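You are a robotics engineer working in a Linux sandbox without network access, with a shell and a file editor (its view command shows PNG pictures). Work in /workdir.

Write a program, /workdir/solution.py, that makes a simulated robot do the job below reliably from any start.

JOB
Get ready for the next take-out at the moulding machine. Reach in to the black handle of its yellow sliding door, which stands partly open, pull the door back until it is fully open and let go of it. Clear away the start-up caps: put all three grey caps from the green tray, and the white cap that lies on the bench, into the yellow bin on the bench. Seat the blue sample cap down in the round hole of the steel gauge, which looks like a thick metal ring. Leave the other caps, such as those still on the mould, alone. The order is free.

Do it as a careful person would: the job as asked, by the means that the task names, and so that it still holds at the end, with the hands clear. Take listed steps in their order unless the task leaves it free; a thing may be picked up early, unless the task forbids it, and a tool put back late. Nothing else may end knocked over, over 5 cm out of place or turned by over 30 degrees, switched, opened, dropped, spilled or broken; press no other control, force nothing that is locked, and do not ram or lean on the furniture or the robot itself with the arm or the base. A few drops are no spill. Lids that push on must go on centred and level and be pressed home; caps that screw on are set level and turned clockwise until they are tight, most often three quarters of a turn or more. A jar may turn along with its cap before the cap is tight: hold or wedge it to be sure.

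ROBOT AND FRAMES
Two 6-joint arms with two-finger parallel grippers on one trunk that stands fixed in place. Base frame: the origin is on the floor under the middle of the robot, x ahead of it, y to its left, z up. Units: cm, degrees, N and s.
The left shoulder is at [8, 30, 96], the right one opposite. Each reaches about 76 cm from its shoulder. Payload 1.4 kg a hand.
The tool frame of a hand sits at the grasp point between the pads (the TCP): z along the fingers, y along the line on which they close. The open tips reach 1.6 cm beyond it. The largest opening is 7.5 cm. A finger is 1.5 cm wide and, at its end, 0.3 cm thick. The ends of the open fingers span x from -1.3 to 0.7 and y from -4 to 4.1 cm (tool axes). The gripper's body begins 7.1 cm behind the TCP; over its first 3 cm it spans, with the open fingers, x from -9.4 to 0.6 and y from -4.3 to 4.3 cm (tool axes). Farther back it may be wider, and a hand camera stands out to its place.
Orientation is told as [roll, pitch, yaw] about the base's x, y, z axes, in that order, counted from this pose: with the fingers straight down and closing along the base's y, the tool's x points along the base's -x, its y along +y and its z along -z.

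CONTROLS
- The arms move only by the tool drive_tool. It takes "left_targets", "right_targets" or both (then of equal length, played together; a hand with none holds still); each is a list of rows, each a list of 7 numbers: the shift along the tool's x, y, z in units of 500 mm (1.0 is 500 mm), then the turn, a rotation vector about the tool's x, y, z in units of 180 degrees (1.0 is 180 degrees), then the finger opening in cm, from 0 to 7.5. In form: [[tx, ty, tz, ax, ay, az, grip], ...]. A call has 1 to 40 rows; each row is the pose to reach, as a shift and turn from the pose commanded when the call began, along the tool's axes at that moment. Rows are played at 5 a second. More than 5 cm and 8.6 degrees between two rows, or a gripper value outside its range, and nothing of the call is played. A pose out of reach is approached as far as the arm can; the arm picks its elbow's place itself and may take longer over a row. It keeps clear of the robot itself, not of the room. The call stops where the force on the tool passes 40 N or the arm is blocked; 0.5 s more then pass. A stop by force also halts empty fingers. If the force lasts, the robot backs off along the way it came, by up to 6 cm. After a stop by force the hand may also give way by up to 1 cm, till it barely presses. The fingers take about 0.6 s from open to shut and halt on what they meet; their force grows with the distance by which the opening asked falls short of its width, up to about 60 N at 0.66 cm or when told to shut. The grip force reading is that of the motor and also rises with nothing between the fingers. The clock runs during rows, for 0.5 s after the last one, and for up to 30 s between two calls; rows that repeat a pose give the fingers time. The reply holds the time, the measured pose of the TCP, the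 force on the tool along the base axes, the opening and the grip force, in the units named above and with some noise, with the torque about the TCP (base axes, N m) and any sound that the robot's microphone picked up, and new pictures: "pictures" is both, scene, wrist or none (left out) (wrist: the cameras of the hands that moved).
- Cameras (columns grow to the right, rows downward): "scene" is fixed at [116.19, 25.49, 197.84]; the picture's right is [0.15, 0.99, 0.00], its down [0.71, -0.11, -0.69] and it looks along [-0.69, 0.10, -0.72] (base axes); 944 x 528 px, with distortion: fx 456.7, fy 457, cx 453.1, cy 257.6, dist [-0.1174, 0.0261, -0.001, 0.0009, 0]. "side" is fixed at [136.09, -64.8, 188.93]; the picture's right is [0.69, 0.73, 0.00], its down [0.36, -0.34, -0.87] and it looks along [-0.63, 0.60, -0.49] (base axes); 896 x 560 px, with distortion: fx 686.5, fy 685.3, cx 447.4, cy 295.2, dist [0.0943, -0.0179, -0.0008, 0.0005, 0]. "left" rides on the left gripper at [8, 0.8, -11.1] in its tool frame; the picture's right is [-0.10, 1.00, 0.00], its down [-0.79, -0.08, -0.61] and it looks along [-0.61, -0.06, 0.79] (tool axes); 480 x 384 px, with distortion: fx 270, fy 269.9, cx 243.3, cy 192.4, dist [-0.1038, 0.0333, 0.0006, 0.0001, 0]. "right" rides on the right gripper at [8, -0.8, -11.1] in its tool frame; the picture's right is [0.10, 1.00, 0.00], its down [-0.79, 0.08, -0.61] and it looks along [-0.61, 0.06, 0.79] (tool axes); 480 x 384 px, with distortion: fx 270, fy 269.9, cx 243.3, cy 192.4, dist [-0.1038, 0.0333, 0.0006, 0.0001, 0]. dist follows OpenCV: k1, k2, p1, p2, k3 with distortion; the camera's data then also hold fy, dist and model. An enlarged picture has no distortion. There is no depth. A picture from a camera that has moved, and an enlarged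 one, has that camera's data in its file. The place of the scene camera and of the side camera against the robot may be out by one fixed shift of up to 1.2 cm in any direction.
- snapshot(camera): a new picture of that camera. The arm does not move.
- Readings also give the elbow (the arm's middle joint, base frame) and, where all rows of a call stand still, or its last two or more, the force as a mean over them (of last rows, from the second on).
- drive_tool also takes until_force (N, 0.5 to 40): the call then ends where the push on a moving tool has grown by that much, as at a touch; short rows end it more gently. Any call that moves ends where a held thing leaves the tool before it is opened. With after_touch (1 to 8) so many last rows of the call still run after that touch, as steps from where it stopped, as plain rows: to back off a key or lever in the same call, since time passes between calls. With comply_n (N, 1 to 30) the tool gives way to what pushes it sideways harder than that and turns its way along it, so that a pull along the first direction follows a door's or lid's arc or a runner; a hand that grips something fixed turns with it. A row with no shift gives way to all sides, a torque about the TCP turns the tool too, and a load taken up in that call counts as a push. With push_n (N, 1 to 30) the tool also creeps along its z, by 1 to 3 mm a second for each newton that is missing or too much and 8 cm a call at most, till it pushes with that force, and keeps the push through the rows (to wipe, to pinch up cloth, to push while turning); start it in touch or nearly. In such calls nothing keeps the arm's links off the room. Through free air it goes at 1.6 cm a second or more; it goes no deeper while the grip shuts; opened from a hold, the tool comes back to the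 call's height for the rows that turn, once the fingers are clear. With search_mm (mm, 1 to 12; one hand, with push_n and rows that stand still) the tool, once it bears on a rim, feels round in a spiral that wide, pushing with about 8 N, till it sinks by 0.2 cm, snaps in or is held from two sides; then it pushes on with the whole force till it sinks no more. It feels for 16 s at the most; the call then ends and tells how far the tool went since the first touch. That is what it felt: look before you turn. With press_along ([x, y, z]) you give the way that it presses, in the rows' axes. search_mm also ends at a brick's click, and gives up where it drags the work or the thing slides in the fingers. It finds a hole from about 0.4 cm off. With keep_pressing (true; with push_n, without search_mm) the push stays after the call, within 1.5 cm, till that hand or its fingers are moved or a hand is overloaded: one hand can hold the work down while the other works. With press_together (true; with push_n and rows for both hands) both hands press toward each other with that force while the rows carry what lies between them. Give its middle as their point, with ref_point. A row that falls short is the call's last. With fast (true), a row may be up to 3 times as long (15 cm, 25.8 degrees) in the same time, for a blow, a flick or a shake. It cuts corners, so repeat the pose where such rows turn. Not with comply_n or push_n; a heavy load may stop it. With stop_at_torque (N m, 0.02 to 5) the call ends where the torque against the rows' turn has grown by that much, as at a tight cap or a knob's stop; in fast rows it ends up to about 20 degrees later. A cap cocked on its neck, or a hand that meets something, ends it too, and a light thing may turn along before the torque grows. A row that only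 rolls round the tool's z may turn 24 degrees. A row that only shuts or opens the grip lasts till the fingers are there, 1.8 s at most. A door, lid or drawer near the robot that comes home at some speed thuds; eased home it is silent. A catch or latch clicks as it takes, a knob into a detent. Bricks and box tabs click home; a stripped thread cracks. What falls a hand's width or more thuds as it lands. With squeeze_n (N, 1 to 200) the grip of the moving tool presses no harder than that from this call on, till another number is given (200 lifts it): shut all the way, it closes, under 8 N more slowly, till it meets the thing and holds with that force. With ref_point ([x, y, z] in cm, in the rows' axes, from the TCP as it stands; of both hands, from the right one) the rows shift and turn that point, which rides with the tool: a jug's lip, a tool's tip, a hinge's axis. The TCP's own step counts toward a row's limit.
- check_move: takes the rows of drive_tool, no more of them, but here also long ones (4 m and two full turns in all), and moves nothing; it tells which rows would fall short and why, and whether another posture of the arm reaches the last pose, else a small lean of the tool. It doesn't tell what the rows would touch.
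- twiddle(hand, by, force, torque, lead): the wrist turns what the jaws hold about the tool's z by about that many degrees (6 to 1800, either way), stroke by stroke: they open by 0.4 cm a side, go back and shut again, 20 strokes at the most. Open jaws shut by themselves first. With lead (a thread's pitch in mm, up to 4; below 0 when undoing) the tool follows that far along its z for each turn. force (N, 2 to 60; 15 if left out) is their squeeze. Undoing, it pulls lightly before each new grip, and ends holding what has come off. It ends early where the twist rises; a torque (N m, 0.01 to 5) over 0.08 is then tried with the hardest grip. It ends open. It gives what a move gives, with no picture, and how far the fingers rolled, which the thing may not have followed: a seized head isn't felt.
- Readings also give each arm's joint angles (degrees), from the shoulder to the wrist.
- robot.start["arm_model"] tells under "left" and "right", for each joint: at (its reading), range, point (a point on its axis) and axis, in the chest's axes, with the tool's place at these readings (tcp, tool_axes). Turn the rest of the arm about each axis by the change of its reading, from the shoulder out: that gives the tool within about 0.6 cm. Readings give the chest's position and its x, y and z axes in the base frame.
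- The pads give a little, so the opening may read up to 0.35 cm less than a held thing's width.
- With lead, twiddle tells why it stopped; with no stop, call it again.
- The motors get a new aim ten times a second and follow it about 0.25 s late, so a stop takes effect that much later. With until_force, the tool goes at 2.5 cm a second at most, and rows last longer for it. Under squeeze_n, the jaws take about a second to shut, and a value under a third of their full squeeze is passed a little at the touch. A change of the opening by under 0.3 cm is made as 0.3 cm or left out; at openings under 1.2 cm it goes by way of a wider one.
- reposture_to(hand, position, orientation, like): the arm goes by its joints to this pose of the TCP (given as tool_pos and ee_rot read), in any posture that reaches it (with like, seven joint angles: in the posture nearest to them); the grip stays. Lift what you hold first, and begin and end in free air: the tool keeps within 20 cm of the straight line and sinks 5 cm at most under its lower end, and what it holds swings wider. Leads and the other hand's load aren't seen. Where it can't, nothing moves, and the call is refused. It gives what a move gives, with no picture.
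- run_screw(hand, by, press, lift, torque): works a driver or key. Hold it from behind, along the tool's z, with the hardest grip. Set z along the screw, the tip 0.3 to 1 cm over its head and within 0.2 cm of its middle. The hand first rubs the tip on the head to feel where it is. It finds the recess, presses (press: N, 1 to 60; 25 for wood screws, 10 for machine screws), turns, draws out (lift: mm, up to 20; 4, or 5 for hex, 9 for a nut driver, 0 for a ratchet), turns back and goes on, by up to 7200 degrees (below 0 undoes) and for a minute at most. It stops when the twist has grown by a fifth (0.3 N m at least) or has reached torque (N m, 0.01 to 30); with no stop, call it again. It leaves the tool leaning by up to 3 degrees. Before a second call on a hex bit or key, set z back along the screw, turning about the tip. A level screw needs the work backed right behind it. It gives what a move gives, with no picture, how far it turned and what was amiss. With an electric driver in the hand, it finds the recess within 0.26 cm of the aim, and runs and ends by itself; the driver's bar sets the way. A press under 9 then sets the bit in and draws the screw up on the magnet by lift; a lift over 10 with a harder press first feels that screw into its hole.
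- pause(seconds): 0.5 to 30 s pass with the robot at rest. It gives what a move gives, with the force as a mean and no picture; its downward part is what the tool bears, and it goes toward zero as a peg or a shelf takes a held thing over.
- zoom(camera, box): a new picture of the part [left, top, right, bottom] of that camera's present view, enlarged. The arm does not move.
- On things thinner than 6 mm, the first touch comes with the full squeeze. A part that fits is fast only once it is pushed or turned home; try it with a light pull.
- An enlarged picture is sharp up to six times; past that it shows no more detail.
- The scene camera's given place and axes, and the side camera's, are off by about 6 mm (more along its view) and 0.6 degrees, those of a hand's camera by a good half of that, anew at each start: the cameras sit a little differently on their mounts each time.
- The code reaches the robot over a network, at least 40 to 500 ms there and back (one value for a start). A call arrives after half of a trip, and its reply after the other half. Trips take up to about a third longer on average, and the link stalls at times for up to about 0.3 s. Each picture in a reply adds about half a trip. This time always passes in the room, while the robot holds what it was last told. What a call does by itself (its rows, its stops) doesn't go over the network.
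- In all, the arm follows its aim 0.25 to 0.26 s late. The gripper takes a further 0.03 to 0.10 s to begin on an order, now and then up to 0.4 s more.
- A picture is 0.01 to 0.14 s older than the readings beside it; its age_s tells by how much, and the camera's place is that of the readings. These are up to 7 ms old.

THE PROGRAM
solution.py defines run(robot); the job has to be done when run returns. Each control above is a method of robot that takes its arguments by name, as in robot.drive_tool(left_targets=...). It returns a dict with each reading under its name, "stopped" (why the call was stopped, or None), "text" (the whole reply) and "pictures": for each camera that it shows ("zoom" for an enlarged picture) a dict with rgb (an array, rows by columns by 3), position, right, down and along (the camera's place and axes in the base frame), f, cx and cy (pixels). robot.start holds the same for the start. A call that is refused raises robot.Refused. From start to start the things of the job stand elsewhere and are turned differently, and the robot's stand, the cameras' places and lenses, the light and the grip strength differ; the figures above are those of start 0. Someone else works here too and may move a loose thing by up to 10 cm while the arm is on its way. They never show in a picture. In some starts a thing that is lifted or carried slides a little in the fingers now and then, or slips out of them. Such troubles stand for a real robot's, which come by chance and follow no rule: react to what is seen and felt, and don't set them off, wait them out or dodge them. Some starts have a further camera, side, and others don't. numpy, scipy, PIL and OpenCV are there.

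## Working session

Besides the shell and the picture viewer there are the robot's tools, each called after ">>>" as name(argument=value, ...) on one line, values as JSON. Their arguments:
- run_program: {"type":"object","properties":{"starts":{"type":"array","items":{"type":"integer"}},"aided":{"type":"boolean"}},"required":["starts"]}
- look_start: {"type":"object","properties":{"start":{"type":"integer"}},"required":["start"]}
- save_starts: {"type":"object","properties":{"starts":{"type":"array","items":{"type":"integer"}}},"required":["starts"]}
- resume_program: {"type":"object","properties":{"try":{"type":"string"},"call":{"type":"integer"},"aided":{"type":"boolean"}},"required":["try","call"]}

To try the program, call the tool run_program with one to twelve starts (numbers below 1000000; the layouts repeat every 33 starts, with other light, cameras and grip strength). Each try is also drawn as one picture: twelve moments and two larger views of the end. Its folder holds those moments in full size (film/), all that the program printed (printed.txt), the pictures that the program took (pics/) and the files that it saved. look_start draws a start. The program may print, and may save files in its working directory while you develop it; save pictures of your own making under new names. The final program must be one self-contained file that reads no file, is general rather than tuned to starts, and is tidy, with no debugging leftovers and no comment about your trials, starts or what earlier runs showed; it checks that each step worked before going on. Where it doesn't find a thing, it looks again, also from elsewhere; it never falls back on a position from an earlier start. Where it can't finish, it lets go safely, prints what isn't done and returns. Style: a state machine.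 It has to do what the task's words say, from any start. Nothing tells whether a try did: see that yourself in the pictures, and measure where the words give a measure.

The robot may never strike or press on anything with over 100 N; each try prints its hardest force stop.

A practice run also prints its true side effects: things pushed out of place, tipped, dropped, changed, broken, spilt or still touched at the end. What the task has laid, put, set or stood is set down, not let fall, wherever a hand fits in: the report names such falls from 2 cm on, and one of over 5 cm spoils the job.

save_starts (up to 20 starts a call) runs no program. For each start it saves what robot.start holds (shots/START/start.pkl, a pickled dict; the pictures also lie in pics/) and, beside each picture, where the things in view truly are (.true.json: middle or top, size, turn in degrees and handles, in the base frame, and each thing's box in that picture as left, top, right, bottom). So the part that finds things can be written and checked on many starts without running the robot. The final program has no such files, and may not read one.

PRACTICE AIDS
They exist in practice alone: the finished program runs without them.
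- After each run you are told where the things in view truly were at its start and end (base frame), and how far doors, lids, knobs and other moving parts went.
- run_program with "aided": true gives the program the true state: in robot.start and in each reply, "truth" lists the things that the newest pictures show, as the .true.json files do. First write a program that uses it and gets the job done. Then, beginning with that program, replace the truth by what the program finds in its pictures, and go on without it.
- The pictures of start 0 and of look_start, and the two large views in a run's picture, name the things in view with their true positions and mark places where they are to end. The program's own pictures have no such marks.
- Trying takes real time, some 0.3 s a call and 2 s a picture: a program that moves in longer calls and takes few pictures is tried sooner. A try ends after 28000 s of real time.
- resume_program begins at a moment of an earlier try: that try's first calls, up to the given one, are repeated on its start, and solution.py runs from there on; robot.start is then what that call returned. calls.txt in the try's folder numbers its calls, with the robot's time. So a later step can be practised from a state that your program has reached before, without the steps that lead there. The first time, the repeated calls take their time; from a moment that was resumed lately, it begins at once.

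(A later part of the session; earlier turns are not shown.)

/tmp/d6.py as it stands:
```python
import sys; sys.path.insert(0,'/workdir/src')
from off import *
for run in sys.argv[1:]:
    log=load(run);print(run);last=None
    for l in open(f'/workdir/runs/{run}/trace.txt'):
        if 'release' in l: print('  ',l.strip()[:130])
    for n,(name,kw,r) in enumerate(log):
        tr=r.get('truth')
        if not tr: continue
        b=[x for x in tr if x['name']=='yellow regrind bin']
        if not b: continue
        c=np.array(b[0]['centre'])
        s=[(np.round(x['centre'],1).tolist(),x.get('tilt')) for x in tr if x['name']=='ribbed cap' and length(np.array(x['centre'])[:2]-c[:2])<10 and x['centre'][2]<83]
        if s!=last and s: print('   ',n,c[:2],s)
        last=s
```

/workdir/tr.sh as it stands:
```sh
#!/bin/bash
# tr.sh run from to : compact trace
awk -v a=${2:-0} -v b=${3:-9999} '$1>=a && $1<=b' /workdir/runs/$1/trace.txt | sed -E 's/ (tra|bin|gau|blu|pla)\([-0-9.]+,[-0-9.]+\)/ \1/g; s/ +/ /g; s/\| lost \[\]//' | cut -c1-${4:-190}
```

>>> run_program(starts=[207,240,273,223,256,227,260,200,233,220,226,259], aided=true)

```text
start 207: the program ran to its end; ended at 397 s after 182 calls; force stops 0; side effects: none; picture: runs/029_start207/film.png
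truly, at the start (base frame, cm): yellow safety door middle [26.4, 45.6, 151.0], slid to 50.0 (shut 0.0, open 82.0); ribbed cap middle [60.2, 12.5, 75.7], turned 0.0 degrees; yellow regrind bin middle [76.3, -20.8, 79.0], turned -55.0 degrees; ribbed cap middle [66.7, 12.8, 75.7], turned 40.0 degrees; ribbed cap middle [60.4, 6.0, 75.7], turned 80.0 degrees; ribbed cap middle [54.7, 36.2, 75.3], turned 42.0 degrees; bore of the cup gauge top [72.2, 26.0, 74.4], turned 0.0 degrees; ribbed cap middle [57.4, -22.6, 75.3], turned 160.0 degrees; cup gauge middle [72.2, 26.0, 75.0], turned 0.0 degrees; green cap tray middle [70.2, 7.0, 75.7], turned 0.0 degrees
truly, at the end (base frame, cm): yellow safety door middle [-5.6, 45.6, 151.0], slid to 82.0 (shut 0.0, open 82.0); ribbed cap middle [73.8, -14.4, 77.0], turned 10.0 degrees; yellow regrind bin middle [76.0, -20.9, 79.0], turned -54.0 degrees; ribbed cap middle [77.3, -24.9, 78.3], turned 74.0 degrees; ribbed cap middle [72.9, -19.7, 75.7], turned 83.0 degrees; ribbed cap middle [72.0, 25.6, 75.8], turned 26.0 degrees; bore of the cup gauge top [72.0, 25.6, 74.4], turned 1.0 degrees; ribbed cap middle [76.4, -25.0, 75.7], turned 167.0 degrees
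truly, parts that move: yellow safety door slides from 0 (shut) to 820 (open) mm: 500 at the start, 500 to 820 on the way, 820 at the end; left bench drawer slides from 0 (shut) to 360 (open) mm: 0 at the start, 0 to 0 on the way, 0 at the end
Setback in pick_start_up_cap: no grasp for the cap where it is now
Setback in pick_start_up_cap: no grasp for the cap
Setback in pick_start_up_cap: the hand is held back

start 240: the program ran to its end; ended at 370 s after 171 calls; force stops 1, the hardest at 40 N; side effects: none; picture: runs/029_start240/film.png
truly, at the start (base frame, cm): yellow safety door middle [26.4, 45.6, 151.0], slid to 50.0 (shut 0.0, open 82.0); ribbed cap middle [60.2, 12.5, 75.7], turned 0.0 degrees; yellow regrind bin middle [76.3, -20.8, 79.0], turned -55.0 degrees; ribbed cap middle [66.7, 12.8, 75.7], turned 40.0 degrees; ribbed cap middle [60.4, 6.0, 75.7], turned 80.0 degrees; ribbed cap middle [54.7, 36.2, 75.3], turned 42.0 degrees; bore of the cup gauge top [72.2, 26.0, 74.4], turned 0.0 degrees; ribbed cap middle [57.4, -22.6, 75.3], turned 160.0 degrees; cup gauge middle [72.2, 26.0, 75.0], turned 0.0 degrees; green cap tray middle [70.2, 7.0, 75.7], turned 0.0 degrees
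truly, at the end (base frame, cm): yellow safety door middle [-5.6, 45.6, 151.0], slid to 82.0 (shut 0.0, open 82.0); ribbed cap middle [75.5, -13.2, 76.9], turned 21.0 degrees; yellow regrind bin middle [75.5, -21.0, 79.0], turned -54.0 degrees; ribbed cap middle [77.5, -25.9, 75.7], turned 10.0 degrees; ribbed cap middle [72.2, -17.8, 75.7], turned 85.0 degrees; ribbed cap middle [72.1, 25.8, 75.8], turned -28.0 degrees; bore of the cup gauge top [72.1, 25.8, 74.4], turned 0.0 degrees; ribbed cap middle [68.9, -19.7, 78.0], turned 76.0 degrees
truly, parts that move: yellow safety door slides from 0 (shut) to 820 (open) mm: 500 at the start, 500 to 820 on the way, 820 at the end; left bench drawer slides from 0 (shut) to 360 (open) mm: 0 at the start, 0 to 0 on the way, 0 at the end
Setback in deliver: other caps are in the way in the bin

start 273: the program ran to its end; ended at 346 s after 168 calls; force stops 0; side effects: none; picture: runs/029_start273/film.png
truly, at the start (base frame, cm): yellow safety door middle [26.4, 45.6, 151.0], slid to 50.0 (shut 0.0, open 82.0); ribbed cap middle [60.2, 12.5, 75.7], turned 0.0 degrees; yellow regrind bin middle [76.3, -20.8, 79.0], turned -55.0 degrees; ribbed cap middle [66.7, 12.8, 75.7], turned 40.0 degrees; ribbed cap middle [60.4, 6.0, 75.7], turned 80.0 degrees; ribbed cap middle [54.7, 36.2, 75.3], turned 42.0 degrees; bore of the cup gauge top [72.2, 26.0, 74.4], turned 0.0 degrees; ribbed cap middle [57.4, -22.6, 75.3], turned 160.0 degrees; cup gauge middle [72.2, 26.0, 75.0], turned 0.0 degrees; green cap tray middle [70.2, 7.0, 75.7], turned 0.0 degrees
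truly, at the end (base frame, cm): yellow safety door middle [-5.6, 45.6, 151.0], slid to 82.0 (shut 0.0, open 82.0); ribbed cap middle [72.9, -15.5, 78.3], turned -4.0 degrees; yellow regrind bin middle [75.8, -20.9, 79.0], turned -54.0 degrees; ribbed cap middle [75.4, -23.7, 75.7], turned 16.0 degrees; ribbed cap middle [72.1, -17.3, 75.7], turned 72.0 degrees; ribbed cap middle [72.1, 25.6, 75.8], turned -16.0 degrees; bore of the cup gauge top [72.0, 25.6, 74.4], turned 0.0 degrees; ribbed cap middle [77.5, -24.5, 78.3], turned 166.0 degrees
truly, parts that move: yellow safety door slides from 0 (shut) to 820 (open) mm: 500 at the start, 500 to 820 on the way, 820 at the end; left bench drawer slides from 0 (shut) to 360 (open) mm: 0 at the start, 0 to 0 on the way, 0 at the end

start 223: the program ran to its end; ended at 377 s after 169 calls; force stops 0; side effects: none; picture: runs/029_start223/film.png
truly, at the start (base frame, cm): yellow safety door middle [26.4, 45.6, 151.0], slid to 50.0 (shut 0.0, open 82.0); ribbed cap middle [56.4, 12.5, 75.7], turned 0.0 degrees; yellow regrind bin middle [74.9, -23.4, 79.0], turned 8.0 degrees; ribbed cap middle [62.9, 12.8, 75.7], turned 40.0 degrees; ribbed cap middle [56.6, 6.0, 75.7], turned 80.0 degrees; ribbed cap middle [64.7, 35.7, 75.3], turned -86.0 degrees; bore of the cup gauge top [68.4, 26.0, 74.4], turned 0.0 degrees; ribbed cap middle [57.7, -17.7, 75.3], turned 162.0 degrees; cup gauge middle [68.4, 26.0, 75.0], turned 0.0 degrees; green cap tray middle [66.4, 7.0, 75.7], turned 0.0 degrees
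truly, at the end (base frame, cm): yellow safety door middle [-5.6, 45.6, 151.0], slid to 82.0 (shut 0.0, open 82.0); ribbed cap middle [73.3, -27.8, 75.7], turned -28.0 degrees; yellow regrind bin middle [74.9, -23.4, 79.0], turned 8.0 degrees; ribbed cap middle [80.0, -19.1, 75.7], turned -129.0 degrees; ribbed cap middle [72.7, -20.7, 75.7], turned 59.0 degrees; ribbed cap middle [68.3, 26.2, 75.8], turned -139.0 degrees; bore of the cup gauge top [68.3, 26.2, 74.4], turned 0.0 degrees; ribbed cap middle [80.8, -25.6, 75.7], turned -67.0 degrees
truly, parts that move: yellow safety door slides from 0 (shut) to 820 (open) mm: 500 at the start, 500 to 820 on the way, 820 at the end; left bench drawer slides from 0 (shut) to 360 (open) mm: 0 at the start, 0 to 0 on the way, 0 at the end; bench scale tare button slides from 0 (shut) to 2 (open) mm: -0 at the start, -0 to -0 on the way, -0 at the end

start 256: the program ran to its end; ended at 321 s after 153 calls; force stops 0; side effects: none; picture: runs/029_start256/film.png
truly, at the start (base frame, cm): yellow safety door middle [26.4, 45.6, 151.0], slid to 50.0 (shut 0.0, open 82.0); ribbed cap middle [56.4, 12.5, 75.7], turned 0.0 degrees; yellow regrind bin middle [74.9, -23.4, 79.0], turned 8.0 degrees; ribbed cap middle [62.9, 12.8, 75.7], turned 40.0 degrees; ribbed cap middle [56.6, 6.0, 75.7], turned 80.0 degrees; ribbed cap middle [64.7, 35.7, 75.3], turned -86.0 degrees; bore of the cup gauge top [68.4, 26.0, 74.4], turned 0.0 degrees; ribbed cap middle [57.7, -17.7, 75.3], turned 162.0 degrees; cup gauge middle [68.4, 26.0, 75.0], turned 0.0 degrees; green cap tray middle [66.4, 7.0, 75.7], turned 0.0 degrees
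truly, at the end (base frame, cm): yellow safety door middle [-5.6, 45.6, 151.0], slid to 82.0 (shut 0.0, open 82.0); ribbed cap middle [77.6, -27.6, 75.7], turned 19.0 degrees; yellow regrind bin middle [74.9, -23.4, 79.0], turned 8.0 degrees; ribbed cap middle [71.9, -22.4, 75.7], turned 31.0 degrees; ribbed cap middle [71.6, -19.9, 78.3], turned 57.0 degrees; ribbed cap middle [68.2, 26.5, 75.8], turned -81.0 degrees; bore of the cup gauge top [68.2, 26.5, 74.4], turned 0.0 degrees; ribbed cap middle [80.3, -18.9, 75.7], turned 40.0 degrees
truly, parts that move: yellow safety door slides from 0 (shut) to 820 (open) mm: 500 at the start, 500 to 820 on the way, 820 at the end; left bench drawer slides from 0 (shut) to 360 (open) mm: 0 at the start, 0 to 0 on the way, 0 at the end

start 227: the program ran to its end; ended at 491 s after 205 calls; force stops 0; side effects: none; picture: runs/029_start227/film.png
truly, at the start (base frame, cm): yellow safety door middle [21.4, 60.6, 151.0], slid to 50.0 (shut 0.0, open 82.0); ribbed cap middle [62.0, 20.4, 75.7], turned 0.0 degrees; yellow regrind bin middle [73.6, -7.1, 79.0], turned -4.0 degrees; ribbed cap middle [68.5, 20.7, 75.7], turned 40.0 degrees; ribbed cap middle [62.2, 13.9, 75.7], turned 80.0 degrees; ribbed cap middle [61.5, 47.4, 75.3], turned -45.0 degrees; bore of the cup gauge top [74.0, 33.9, 74.4], turned 0.0 degrees; ribbed cap middle [50.0, -13.9, 75.3], turned 0.0 degrees; cup gauge middle [74.0, 33.9, 75.0], turned 0.0 degrees; green cap tray middle [72.0, 14.9, 75.7], turned 0.0 degrees
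truly, at the end (base frame, cm): yellow safety door middle [-10.6, 60.6, 151.0], slid to 82.0 (shut 0.0, open 82.0); ribbed cap middle [67.8, -10.3, 75.7], turned -59.0 degrees; yellow regrind bin middle [73.6, -7.1, 79.0], turned -4.0 degrees; ribbed cap middle [75.0, -11.3, 75.7], turned 135.0 degrees; ribbed cap middle [71.7, -4.5, 75.7], turned 11.0 degrees; ribbed cap middle [73.9, 34.1, 75.8], turned -50.0 degrees; bore of the cup gauge top [73.9, 34.1, 74.4], turned -1.0 degrees; ribbed cap middle [72.5, -3.3, 78.3], turned -22.0 degrees
truly, parts that move: yellow safety door slides from 0 (shut) to 820 (open) mm: 500 at the start, 500 to 820 on the way, 820 at the end; left bench drawer slides from 0 (shut) to 360 (open) mm: 0 at the start, 0 to 0 on the way, 0 at the end

start 260: the program ran to its end; ended at 499 s after 186 calls; force stops 0; side effects: none; picture: runs/029_start260/film.png
truly, at the start (base frame, cm): yellow safety door middle [21.4, 60.6, 151.0], slid to 50.0 (shut 0.0, open 82.0); ribbed cap middle [62.0, 20.4, 75.7], turned 0.0 degrees; yellow regrind bin middle [73.6, -7.1, 79.0], turned -4.0 degrees; ribbed cap middle [68.5, 20.7, 75.7], turned 40.0 degrees; ribbed cap middle [62.2, 13.9, 75.7], turned 80.0 degrees; ribbed cap middle [61.5, 47.4, 75.3], turned -45.0 degrees; bore of the cup gauge top [74.0, 33.9, 74.4], turned 0.0 degrees; ribbed cap middle [50.0, -13.9, 75.3], turned 0.0 degrees; cup gauge middle [74.0, 33.9, 75.0], turned 0.0 degrees; green cap tray middle [72.0, 14.9, 75.7], turned 0.0 degrees
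truly, at the end (base frame, cm): yellow safety door middle [-10.6, 60.6, 151.0], slid to 82.0 (shut 0.0, open 82.0); ribbed cap middle [70.2, -9.7, 75.7], turned -60.0 degrees; yellow regrind bin middle [73.6, -7.1, 79.0], turned -4.0 degrees; ribbed cap middle [71.6, -11.4, 78.3], turned -16.0 degrees; ribbed cap middle [75.8, -11.0, 75.7], turned 142.0 degrees; ribbed cap middle [73.8, 33.6, 75.8], turned -72.0 degrees; bore of the cup gauge top [73.8, 33.6, 74.4], turned 1.0 degrees; ribbed cap middle [71.5, -2.4, 75.7], turned -30.0 degrees
truly, parts that move: yellow safety door slides from 0 (shut) to 820 (open) mm: 500 at the start, 500 to 820 on the way, 820 at the end; left bench drawer slides from 0 (shut) to 360 (open) mm: 0 at the start, 0 to 0 on the way, 0 at the end

start 200: the program ran to its end; ended at 349 s after 153 calls; force stops 0; side effects: none; picture: runs/029_start200/film.png
truly, at the start (base frame, cm): yellow safety door middle [6.4, 55.6, 151.0], slid to 50.0 (shut 0.0, open 82.0); ribbed cap middle [47.0, 17.7, 75.7], turned 0.0 degrees; yellow regrind bin middle [73.5, -14.5, 79.0], turned 171.0 degrees; ribbed cap middle [53.5, 18.0, 75.7], turned 40.0 degrees; ribbed cap middle [47.2, 11.2, 75.7], turned 80.0 degrees; ribbed cap middle [41.7, 30.4, 75.3], turned 23.0 degrees; bore of the cup gauge top [59.0, 31.2, 74.4], turned 0.0 degrees; ribbed cap middle [34.7, -4.9, 75.3], turned -166.0 degrees; cup gauge middle [59.0, 31.2, 75.0], turned 0.0 degrees; green cap tray middle [57.0, 12.2, 75.7], turned 0.0 degrees; left bench drawer middle [65.0, -6.7, 61.6], slid to 0.0 (shut 0.0, open 36.0)
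truly, at the end (base frame, cm): yellow safety door middle [-25.6, 55.6, 151.0], slid to 82.0 (shut 0.0, open 82.0); ribbed cap middle [80.9, -20.4, 77.3], turned 80.0 degrees; yellow regrind bin middle [73.4, -14.6, 79.0], turned 171.0 degrees; ribbed cap middle [69.0, -17.5, 75.7], turned 136.0 degrees; ribbed cap middle [74.6, -19.6, 75.7], turned 121.0 degrees; ribbed cap middle [58.8, 31.6, 75.8], turned 38.0 degrees; bore of the cup gauge top [58.8, 31.6, 74.4], turned 0.0 degrees; ribbed cap middle [70.3, -12.5, 77.0], turned 168.0 degrees
truly, parts that move: yellow safety door slides from 0 (shut) to 820 (open) mm: 500 at the start, 500 to 820 on the way, 820 at the end; left bench drawer slides from 0 (shut) to 360 (open) mm: 0 at the start, 0 to 0 on the way, 0 at the end; bench scale tare button slides from 0 (shut) to 2 (open) mm: -0 at the start, -0 to -0 on the way, -0 at the end; mould cleaner spray button slides from 0 (shut) to 3 (open) mm: -0 at the start, -0 to -0 on the way, -0 at the end

start 233: the program ran to its end; ended at 326 s after 148 calls; force stops 0; side effects: ribbed cap was let fall 3 cm into its place; picture: runs/029_start233/film.png
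truly, at the start (base frame, cm): yellow safety door middle [6.4, 55.6, 151.0], slid to 50.0 (shut 0.0, open 82.0); ribbed cap middle [47.0, 17.7, 75.7], turned 0.0 degrees; yellow regrind bin middle [73.5, -14.5, 79.0], turned 171.0 degrees; ribbed cap middle [53.5, 18.0, 75.7], turned 40.0 degrees; ribbed cap middle [47.2, 11.2, 75.7], turned 80.0 degrees; ribbed cap middle [41.7, 30.4, 75.3], turned 23.0 degrees; bore of the cup gauge top [59.0, 31.2, 74.4], turned 0.0 degrees; ribbed cap middle [34.7, -4.9, 75.3], turned -166.0 degrees; cup gauge middle [59.0, 31.2, 75.0], turned 0.0 degrees; green cap tray middle [57.0, 12.2, 75.7], turned 0.0 degrees; left bench drawer middle [65.0, -6.7, 61.6], slid to 0.0 (shut 0.0, open 36.0)
truly, at the end (base frame, cm): yellow safety door middle [-25.6, 55.6, 151.0], slid to 82.0 (shut 0.0, open 82.0); ribbed cap middle [71.4, -10.0, 78.3], turned -44.0 degrees; yellow regrind bin middle [73.5, -14.5, 79.0], turned 171.0 degrees; ribbed cap middle [74.0, -15.9, 75.7], turned 82.0 degrees; ribbed cap middle [70.2, -10.7, 75.7], turned 41.0 degrees; ribbed cap middle [58.9, 30.9, 75.8], turned 9.0 degrees; bore of the cup gauge top [58.9, 30.9, 74.4], turned 1.0 degrees; ribbed cap middle [67.4, -17.0, 75.7], turned 108.0 degrees
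truly, parts that move: yellow safety door slides from 0 (shut) to 820 (open) mm: 500 at the start, 500 to 820 on the way, 820 at the end; left bench drawer slides from 0 (shut) to 360 (open) mm: 0 at the start, 0 to 0 on the way, 0 at the end; bench scale tare button slides from 0 (shut) to 2 (open) mm: -0 at the start, -0 to -0 on the way, -0 at the end; mould cleaner spray button slides from 0 (shut) to 3 (open) mm: -0 at the start, -0 to -0 on the way, -0 at the end

start 220: the program ran to its end; ended at 337 s after 150 calls; force stops 0; side effects: ribbed cap was let fall 4 cm into its place; picture: runs/029_start220/film.png
truly, at the start (base frame, cm): yellow safety door middle [1.4, 70.6, 151.0], slid to 50.0 (shut 0.0, open 82.0); ribbed cap middle [47.4, 37.5, 75.7], turned 0.0 degrees; yellow regrind bin middle [75.8, 6.1, 79.0], turned 152.0 degrees; ribbed cap middle [53.9, 37.8, 75.7], turned 40.0 degrees; ribbed cap middle [47.6, 31.0, 75.7], turned 80.0 degrees; ribbed cap middle [46.8, 61.3, 75.3], turned 162.0 degrees; bore of the cup gauge top [59.4, 51.0, 74.4], turned 0.0 degrees; ribbed cap middle [41.3, -0.7, 75.3], turned 113.0 degrees; green cap tray middle [57.4, 32.0, 75.7], turned 0.0 degrees; cup gauge middle [59.4, 51.0, 75.0], turned 0.0 degrees; left bench drawer middle [60.0, 8.3, 61.6], slid to 0.0 (shut 0.0, open 36.0)
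truly, at the end (base frame, cm): yellow safety door middle [-30.6, 70.6, 151.0], slid to 82.0 (shut 0.0, open 82.0); ribbed cap middle [70.9, 5.3, 77.5], turned 68.0 degrees; yellow regrind bin middle [75.5, 6.2, 79.0], turned 153.0 degrees; ribbed cap middle [77.0, 4.4, 75.7], turned 92.0 degrees; ribbed cap middle [75.9, 3.5, 78.3], turned 119.0 degrees; ribbed cap middle [59.2, 51.2, 75.8], turned 107.0 degrees; bore of the cup gauge top [59.2, 51.2, 74.4], turned -1.0 degrees; ribbed cap middle [76.1, 9.9, 76.9], turned 146.0 degrees
truly, parts that move: yellow safety door slides from 0 (shut) to 820 (open) mm: 500 at the start, 500 to 820 on the way, 820 at the end; left bench drawer slides from 0 (shut) to 360 (open) mm: 0 at the start, 0 to 0 on the way, 0 at the end; mould cleaner spray button slides from 0 (shut) to 3 (open) mm: -0 at the start, -0 to -0 on the way, -0 at the end; bench scale tare button slides from 0 (shut) to 2 (open) mm: -0 at the start, -0 to -0 on the way, -0 at the end

start 226: the program ran to its end; ended at 364 s after 157 calls; force stops 0; side effects: none; picture: runs/029_start226/film.png
truly, at the start (base frame, cm): yellow safety door middle [21.4, 60.6, 151.0], slid to 50.0 (shut 0.0, open 82.0); ribbed cap middle [51.5, 27.5, 75.7], turned 0.0 degrees; yellow regrind bin middle [64.8, -5.4, 79.0], turned 3.0 degrees; ribbed cap middle [58.0, 27.8, 75.7], turned 40.0 degrees; ribbed cap middle [51.7, 21.0, 75.7], turned 80.0 degrees; ribbed cap middle [49.2, 45.6, 75.3], turned 13.0 degrees; bore of the cup gauge top [63.5, 41.0, 74.4], turned 0.0 degrees; ribbed cap middle [47.8, 4.2, 75.3], turned 66.0 degrees; green cap tray middle [61.5, 22.0, 75.7], turned 0.0 degrees; cup gauge middle [63.5, 41.0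, 75.0], turned 0.0 degrees
truly, at the end (base frame, cm): yellow safety door middle [-10.6, 60.6, 151.0], slid to 82.0 (shut 0.0, open 82.0); ribbed cap middle [61.3, -9.2, 75.7], turned -10.0 degrees; yellow regrind bin middle [64.8, -5.4, 79.0], turned 3.0 degrees; ribbed cap middle [61.1, -3.0, 75.7], turned 55.0 degrees; ribbed cap middle [68.7, -7.7, 75.7], turned 126.0 degrees; ribbed cap middle [63.4, 41.2, 75.8], turned 16.0 degrees; bore of the cup gauge top [63.4, 41.2, 74.4], turned 0.0 degrees; ribbed cap middle [68.0, -0.5, 75.7], turned -25.0 degrees
truly, parts that move: yellow safety door slides from 0 (shut) to 820 (open) mm: 500 at the start, 500 to 820 on the way, 820 at the end; left bench drawer slides from 0 (shut) to 360 (open) mm: 0 at the start, 0 to 0 on the way, 0 at the end

start 259: the program ran to its end; ended at 363 s after 154 calls; force stops 0; side effects: none; picture: runs/029_start259/film.png
truly, at the start (base frame, cm): yellow safety door middle [21.4, 60.6, 151.0], slid to 50.0 (shut 0.0, open 82.0); ribbed cap middle [51.5, 27.5, 75.7], turned 0.0 degrees; yellow regrind bin middle [64.8, -5.4, 79.0], turned 3.0 degrees; ribbed cap middle [58.0, 27.8, 75.7], turned 40.0 degrees; ribbed cap middle [51.7, 21.0, 75.7], turned 80.0 degrees; ribbed cap middle [49.2, 45.6, 75.3], turned 13.0 degrees; bore of the cup gauge top [63.5, 41.0, 74.4], turned 0.0 degrees; ribbed cap middle [47.8, 4.2, 75.3], turned 66.0 degrees; green cap tray middle [61.5, 22.0, 75.7], turned 0.0 degrees; cup gauge middle [63.5, 41.0, 75.0], turned 0.0 degrees
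truly, at the end (base frame, cm): yellow safety door middle [-10.6, 60.6, 151.0], slid to 82.0 (shut 0.0, open 82.0); ribbed cap middle [61.6, -9.1, 75.7], turned -4.0 degrees; yellow regrind bin middle [64.8, -5.4, 79.0], turned 3.0 degrees; ribbed cap middle [61.4, -3.3, 75.7], turned 45.0 degrees; ribbed cap middle [68.8, -8.6, 75.7], turned 114.0 degrees; ribbed cap middle [63.4, 41.1, 75.8], turned 16.0 degrees; bore of the cup gauge top [63.4, 41.1, 74.4], turned 0.0 degrees; ribbed cap middle [67.5, -1.3, 75.7], turned -31.0 degrees
truly, parts that move: yellow safety door slides from 0 (shut) to 820 (open) mm: 500 at the start, 500 to 820 on the way, 820 at the end; left bench drawer slides from 0 (shut) to 360 (open) mm: 0 at the start, 0 to 0 on the way, 0 at the end
```

```bash
cd /workdir; export OMP_NUM_THREADS=1 OPENBLAS_NUM_THREADS=1; n=$(grep SETBACK runs/029_start207/trace.txt | head -1 | awk '{print $1}'); ./tr.sh 029_start207 $((n-6)) $((n+32)) 170; grep -B1 -A3 '!' runs/029_start240/trace.txt | cut -c1-250; python3 /tmp/d6.py 029_start220 029_start240 | cut -c1-200
```

```text
 10 30 look tra gau pla*(66.6,12.7)err(-0.14,-0.13) pla pla bin  inbin 0
 12 34 look tra gau pla pla bin | lost ['plain'] inbin 0
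 14 37 look tra gau pla*(70.4,5.5)err(-0.33,0.05) pla pla bin  inbin 0
 15 41 SETBACK no grasp for the cap where it is now [64.93 10.32 81.69] gap 2.24
 15 41 recover left
 17 45 find_start_up_cap left
 17 45 pick_start_up_cap left
 19 47 look tra gau pla*(70.5,5.4)err(-0.23,0.05) pla pla bin  inbin 0
 19 47 SETBACK no grasp for the cap [61.54 8.07 87.93] gap 2.24
 19 47 recover left
 20 49 find_start_up_cap left
 20 49 pick_start_up_cap left
 23 68 look tra gau pla pla pla*(60.2,6.0)err(-0.20,0.03) blu  inbin 0
 25 71 look tra gau pla pla pla*(60.4,5.9)err(-0.01,-0.07)  inbin 0
 28 79 deliver right
 30 84 look tra pla bin*(76.1,-20.8)err(-0.24,-0.04)  inbin 0 held True [0.29 2.67 1.33] tilt 5
 32 89 look bin*(76.3,-20.7)err(0.04,0.10)  inbin 0 held True [0.29 2.64 1.28] tilt 24
 33 94 release right [ 74.56 -20.41 80.1 ] [30, 43, -22] gap 0.43 cap z 78.05 tilt 21
 36 99 look bin  inbin 0
 36 99 find_start_up_cap right
 36 99 pick_start_up_cap right
 38 109 look tra gau pla pla*(60.0,12.3)err(-0.19,-0.18) blu  inbin 0
 40 113 look tra gau pla pla*(60.1,12.4)err(-0.11,-0.14)  inbin 0
 43 121 deliver right
 45 126 look tra pla bin*(75.8,-20.9)err(-0.21,0.00)  inbin 0 held True [0.51 2.72 1.14] tilt 17
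 47 131 look tra gau pla bin*(76.0,-20.9)err(0.03,0.03)  inbin 0 held True [0.7 2.66 1.14] tilt 12
 64   178 recover right
 65   180    ! stopped in row 6 (right hand): the force on the tool passed its limit at 40 N (the readings are from after the stop); the commanded pose is now the measured one 
 66   184 deliver right
 69   187    look tra(70.2,7.1) bin*(75.5,-20.8)err(-0.02,0.19) | lost [] inbin 1 held True [0.3  2.67 1.35] tilt 7
 71   193    look bin*(75.6,-21.0)err(0.10,-0.05) | lost [] inbin 1 held True [0.38 2.69 1.24] tilt 31
029_start220
   17    57    release left [74.17  6.34 81.02] [-17, 61, 9] gap 0.3 cap z 79.75 tilt 35
   33   102    release left [74.36  6.69 80.34] [-17, 60, 10] gap 0.29 cap z 78.80 tilt 30
   50   149    release left [70.2   5.01 83.02] [68, 10, -41] gap 0.27 cap z 80.05 tilt 40
   65   198    release left [74.97  8.15 80.8 ] [-25, 61, 1] gap 0.34 cap z 79.76 tilt 23
   85   249    release left [59.51 50.92 77.96] [35, 32, 0] gap 5.64 cap z 76.08 tilt 1
    17 [ 75.8   6.1] [([73.9, 4.0, 79.7], 34)]
    18 [ 75.8   6.1] [([75.8, 5.2, 75.7], 0)]
    33 [ 75.8   6.1] [([76.5, 5.0, 75.7], 0), ([74.0, 4.2, 78.7], 29)]
    34 [ 75.8   6.1] [([76.5, 5.0, 75.7], 0), ([74.2, 4.2, 78.3], 0)]
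    35 [ 75.5   6.2] [([76.3, 5.2, 75.7], 0), ([73.9, 4.3, 78.3], 0)]
    50 [ 75.5   6.2] [([68.8, 5.7, 80.1], 39), ([76.3, 5.2, 75.7], 0), ([73.9, 4.3, 78.3], 0)]
    51 [ 75.5   6.2] [([70.8, 5.4, 77.5], 64), ([77.0, 4.9, 75.7], 0), ([75.8, 4.0, 78.3], 0)]
    65 [ 75.5   6.2] [([70.8, 5.4, 77.5], 64), ([77.0, 4.9, 75.7], 0), ([75.8, 4.0, 78.3], 0), ([76.1, 10.1, 79.8], 24)]
    66 [ 75.5   6.2] [([70.9, 5.3, 77.5], 62), ([77.0, 4.4, 75.7], 0), ([75.9, 3.5, 78.3], 0), ([76.1, 9.9, 76.9], 30)]
029_start240
   18    48    release left [ 55.85 -10.56  77.03] [-47, 40, 0] gap 0.33 cap z 75.57 tilt 2
   33    98    release right [ 75.1  -20.36  80.44] [29, 44, -23] gap 0.36 cap z 78.36 tilt 24
   48   139    release right [ 74.44 -18.21  80.22] [36, 50, -11] gap 0.39 cap z 78.70 tilt 13
   72   197    release right [ 75.81 -24.98  80.92] [17, 49, -18] gap 0.3 cap z 79.06 tilt 26
   89   241    release right [ 70.7  -18.1   82.54] [-63, 12, 34] gap 0.29 cap z 79.87 tilt 34
   112   296    release left [71.43 25.92 77.94] [-12, 45, 0] gap 5.64 cap z 76.22 tilt 0
    33 [ 76.1 -20.8] [([72.9, -18.7, 76.7], 22)]
    34 [ 76.1 -20.8] [([72.9, -18.5, 75.7], 0)]
    48 [ 76.1 -20.8] [([72.9, -16.3, 78.6], 11), ([72.9, -18.5, 75.7], 0)]
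    49 [ 76.1 -20.8] [([72.8, -16.2, 78.5], 8), ([72.8, -18.4, 75.7], 0)]
    50 [ 76.1 -20.8] [([72.7, -16.2, 78.3], 0), ([72.8, -18.4, 75.7], 0)]
    64 [ 75.6 -21. ] [([72.0, -15.9, 78.3], 0), ([74.7, -22.9, 77.1], 37), ([71.7, -17.9, 75.7], 0)]
    65 [ 75.5 -21. ] [([71.9, -15.9, 78.3], 0), ([75.0, -22.9, 77.2], 37), ([71.6, -17.9, 75.7], 0)]
    66 [ 75.5 -21. ] [([71.9, -15.9, 78.3], 0), ([71.6, -17.9, 75.7], 0)]
    72 [ 75.5 -21. ] [([71.9, -15.9, 78.3], 0), ([75.5, -22.7, 79.1], 25), ([71.6, -17.9, 75.7], 0)]
    73 [ 75.5 -21. ] [([71.9, -15.9, 78.3], 0), ([77.5, -25.9, 75.7], 0), ([71.6, -17.9, 75.7], 0)]
    89 [ 75.5 -21. ] [([72.1, -15.7, 78.3], 0), ([77.5, -25.9, 75.7], 0), ([71.6, -17.9, 75.7], 0), ([69.4, -19.2, 80.1], 35)]
    90 [ 75.5 -21. ] [([72.4, -15.2, 78.3], 0), ([77.5, -25.9, 75.7], 0), ([71.6, -17.9, 75.7], 0), ([69.1, -19.2, 79.1], 47)]
    91 [ 75.5 -21. ] [([75.5, -13.2, 76.9], 29), ([77.5, -25.9, 75.7], 0), ([72.2, -17.8, 75.7], 0), ([68.9, -19.7, 78.0], 33)]
```

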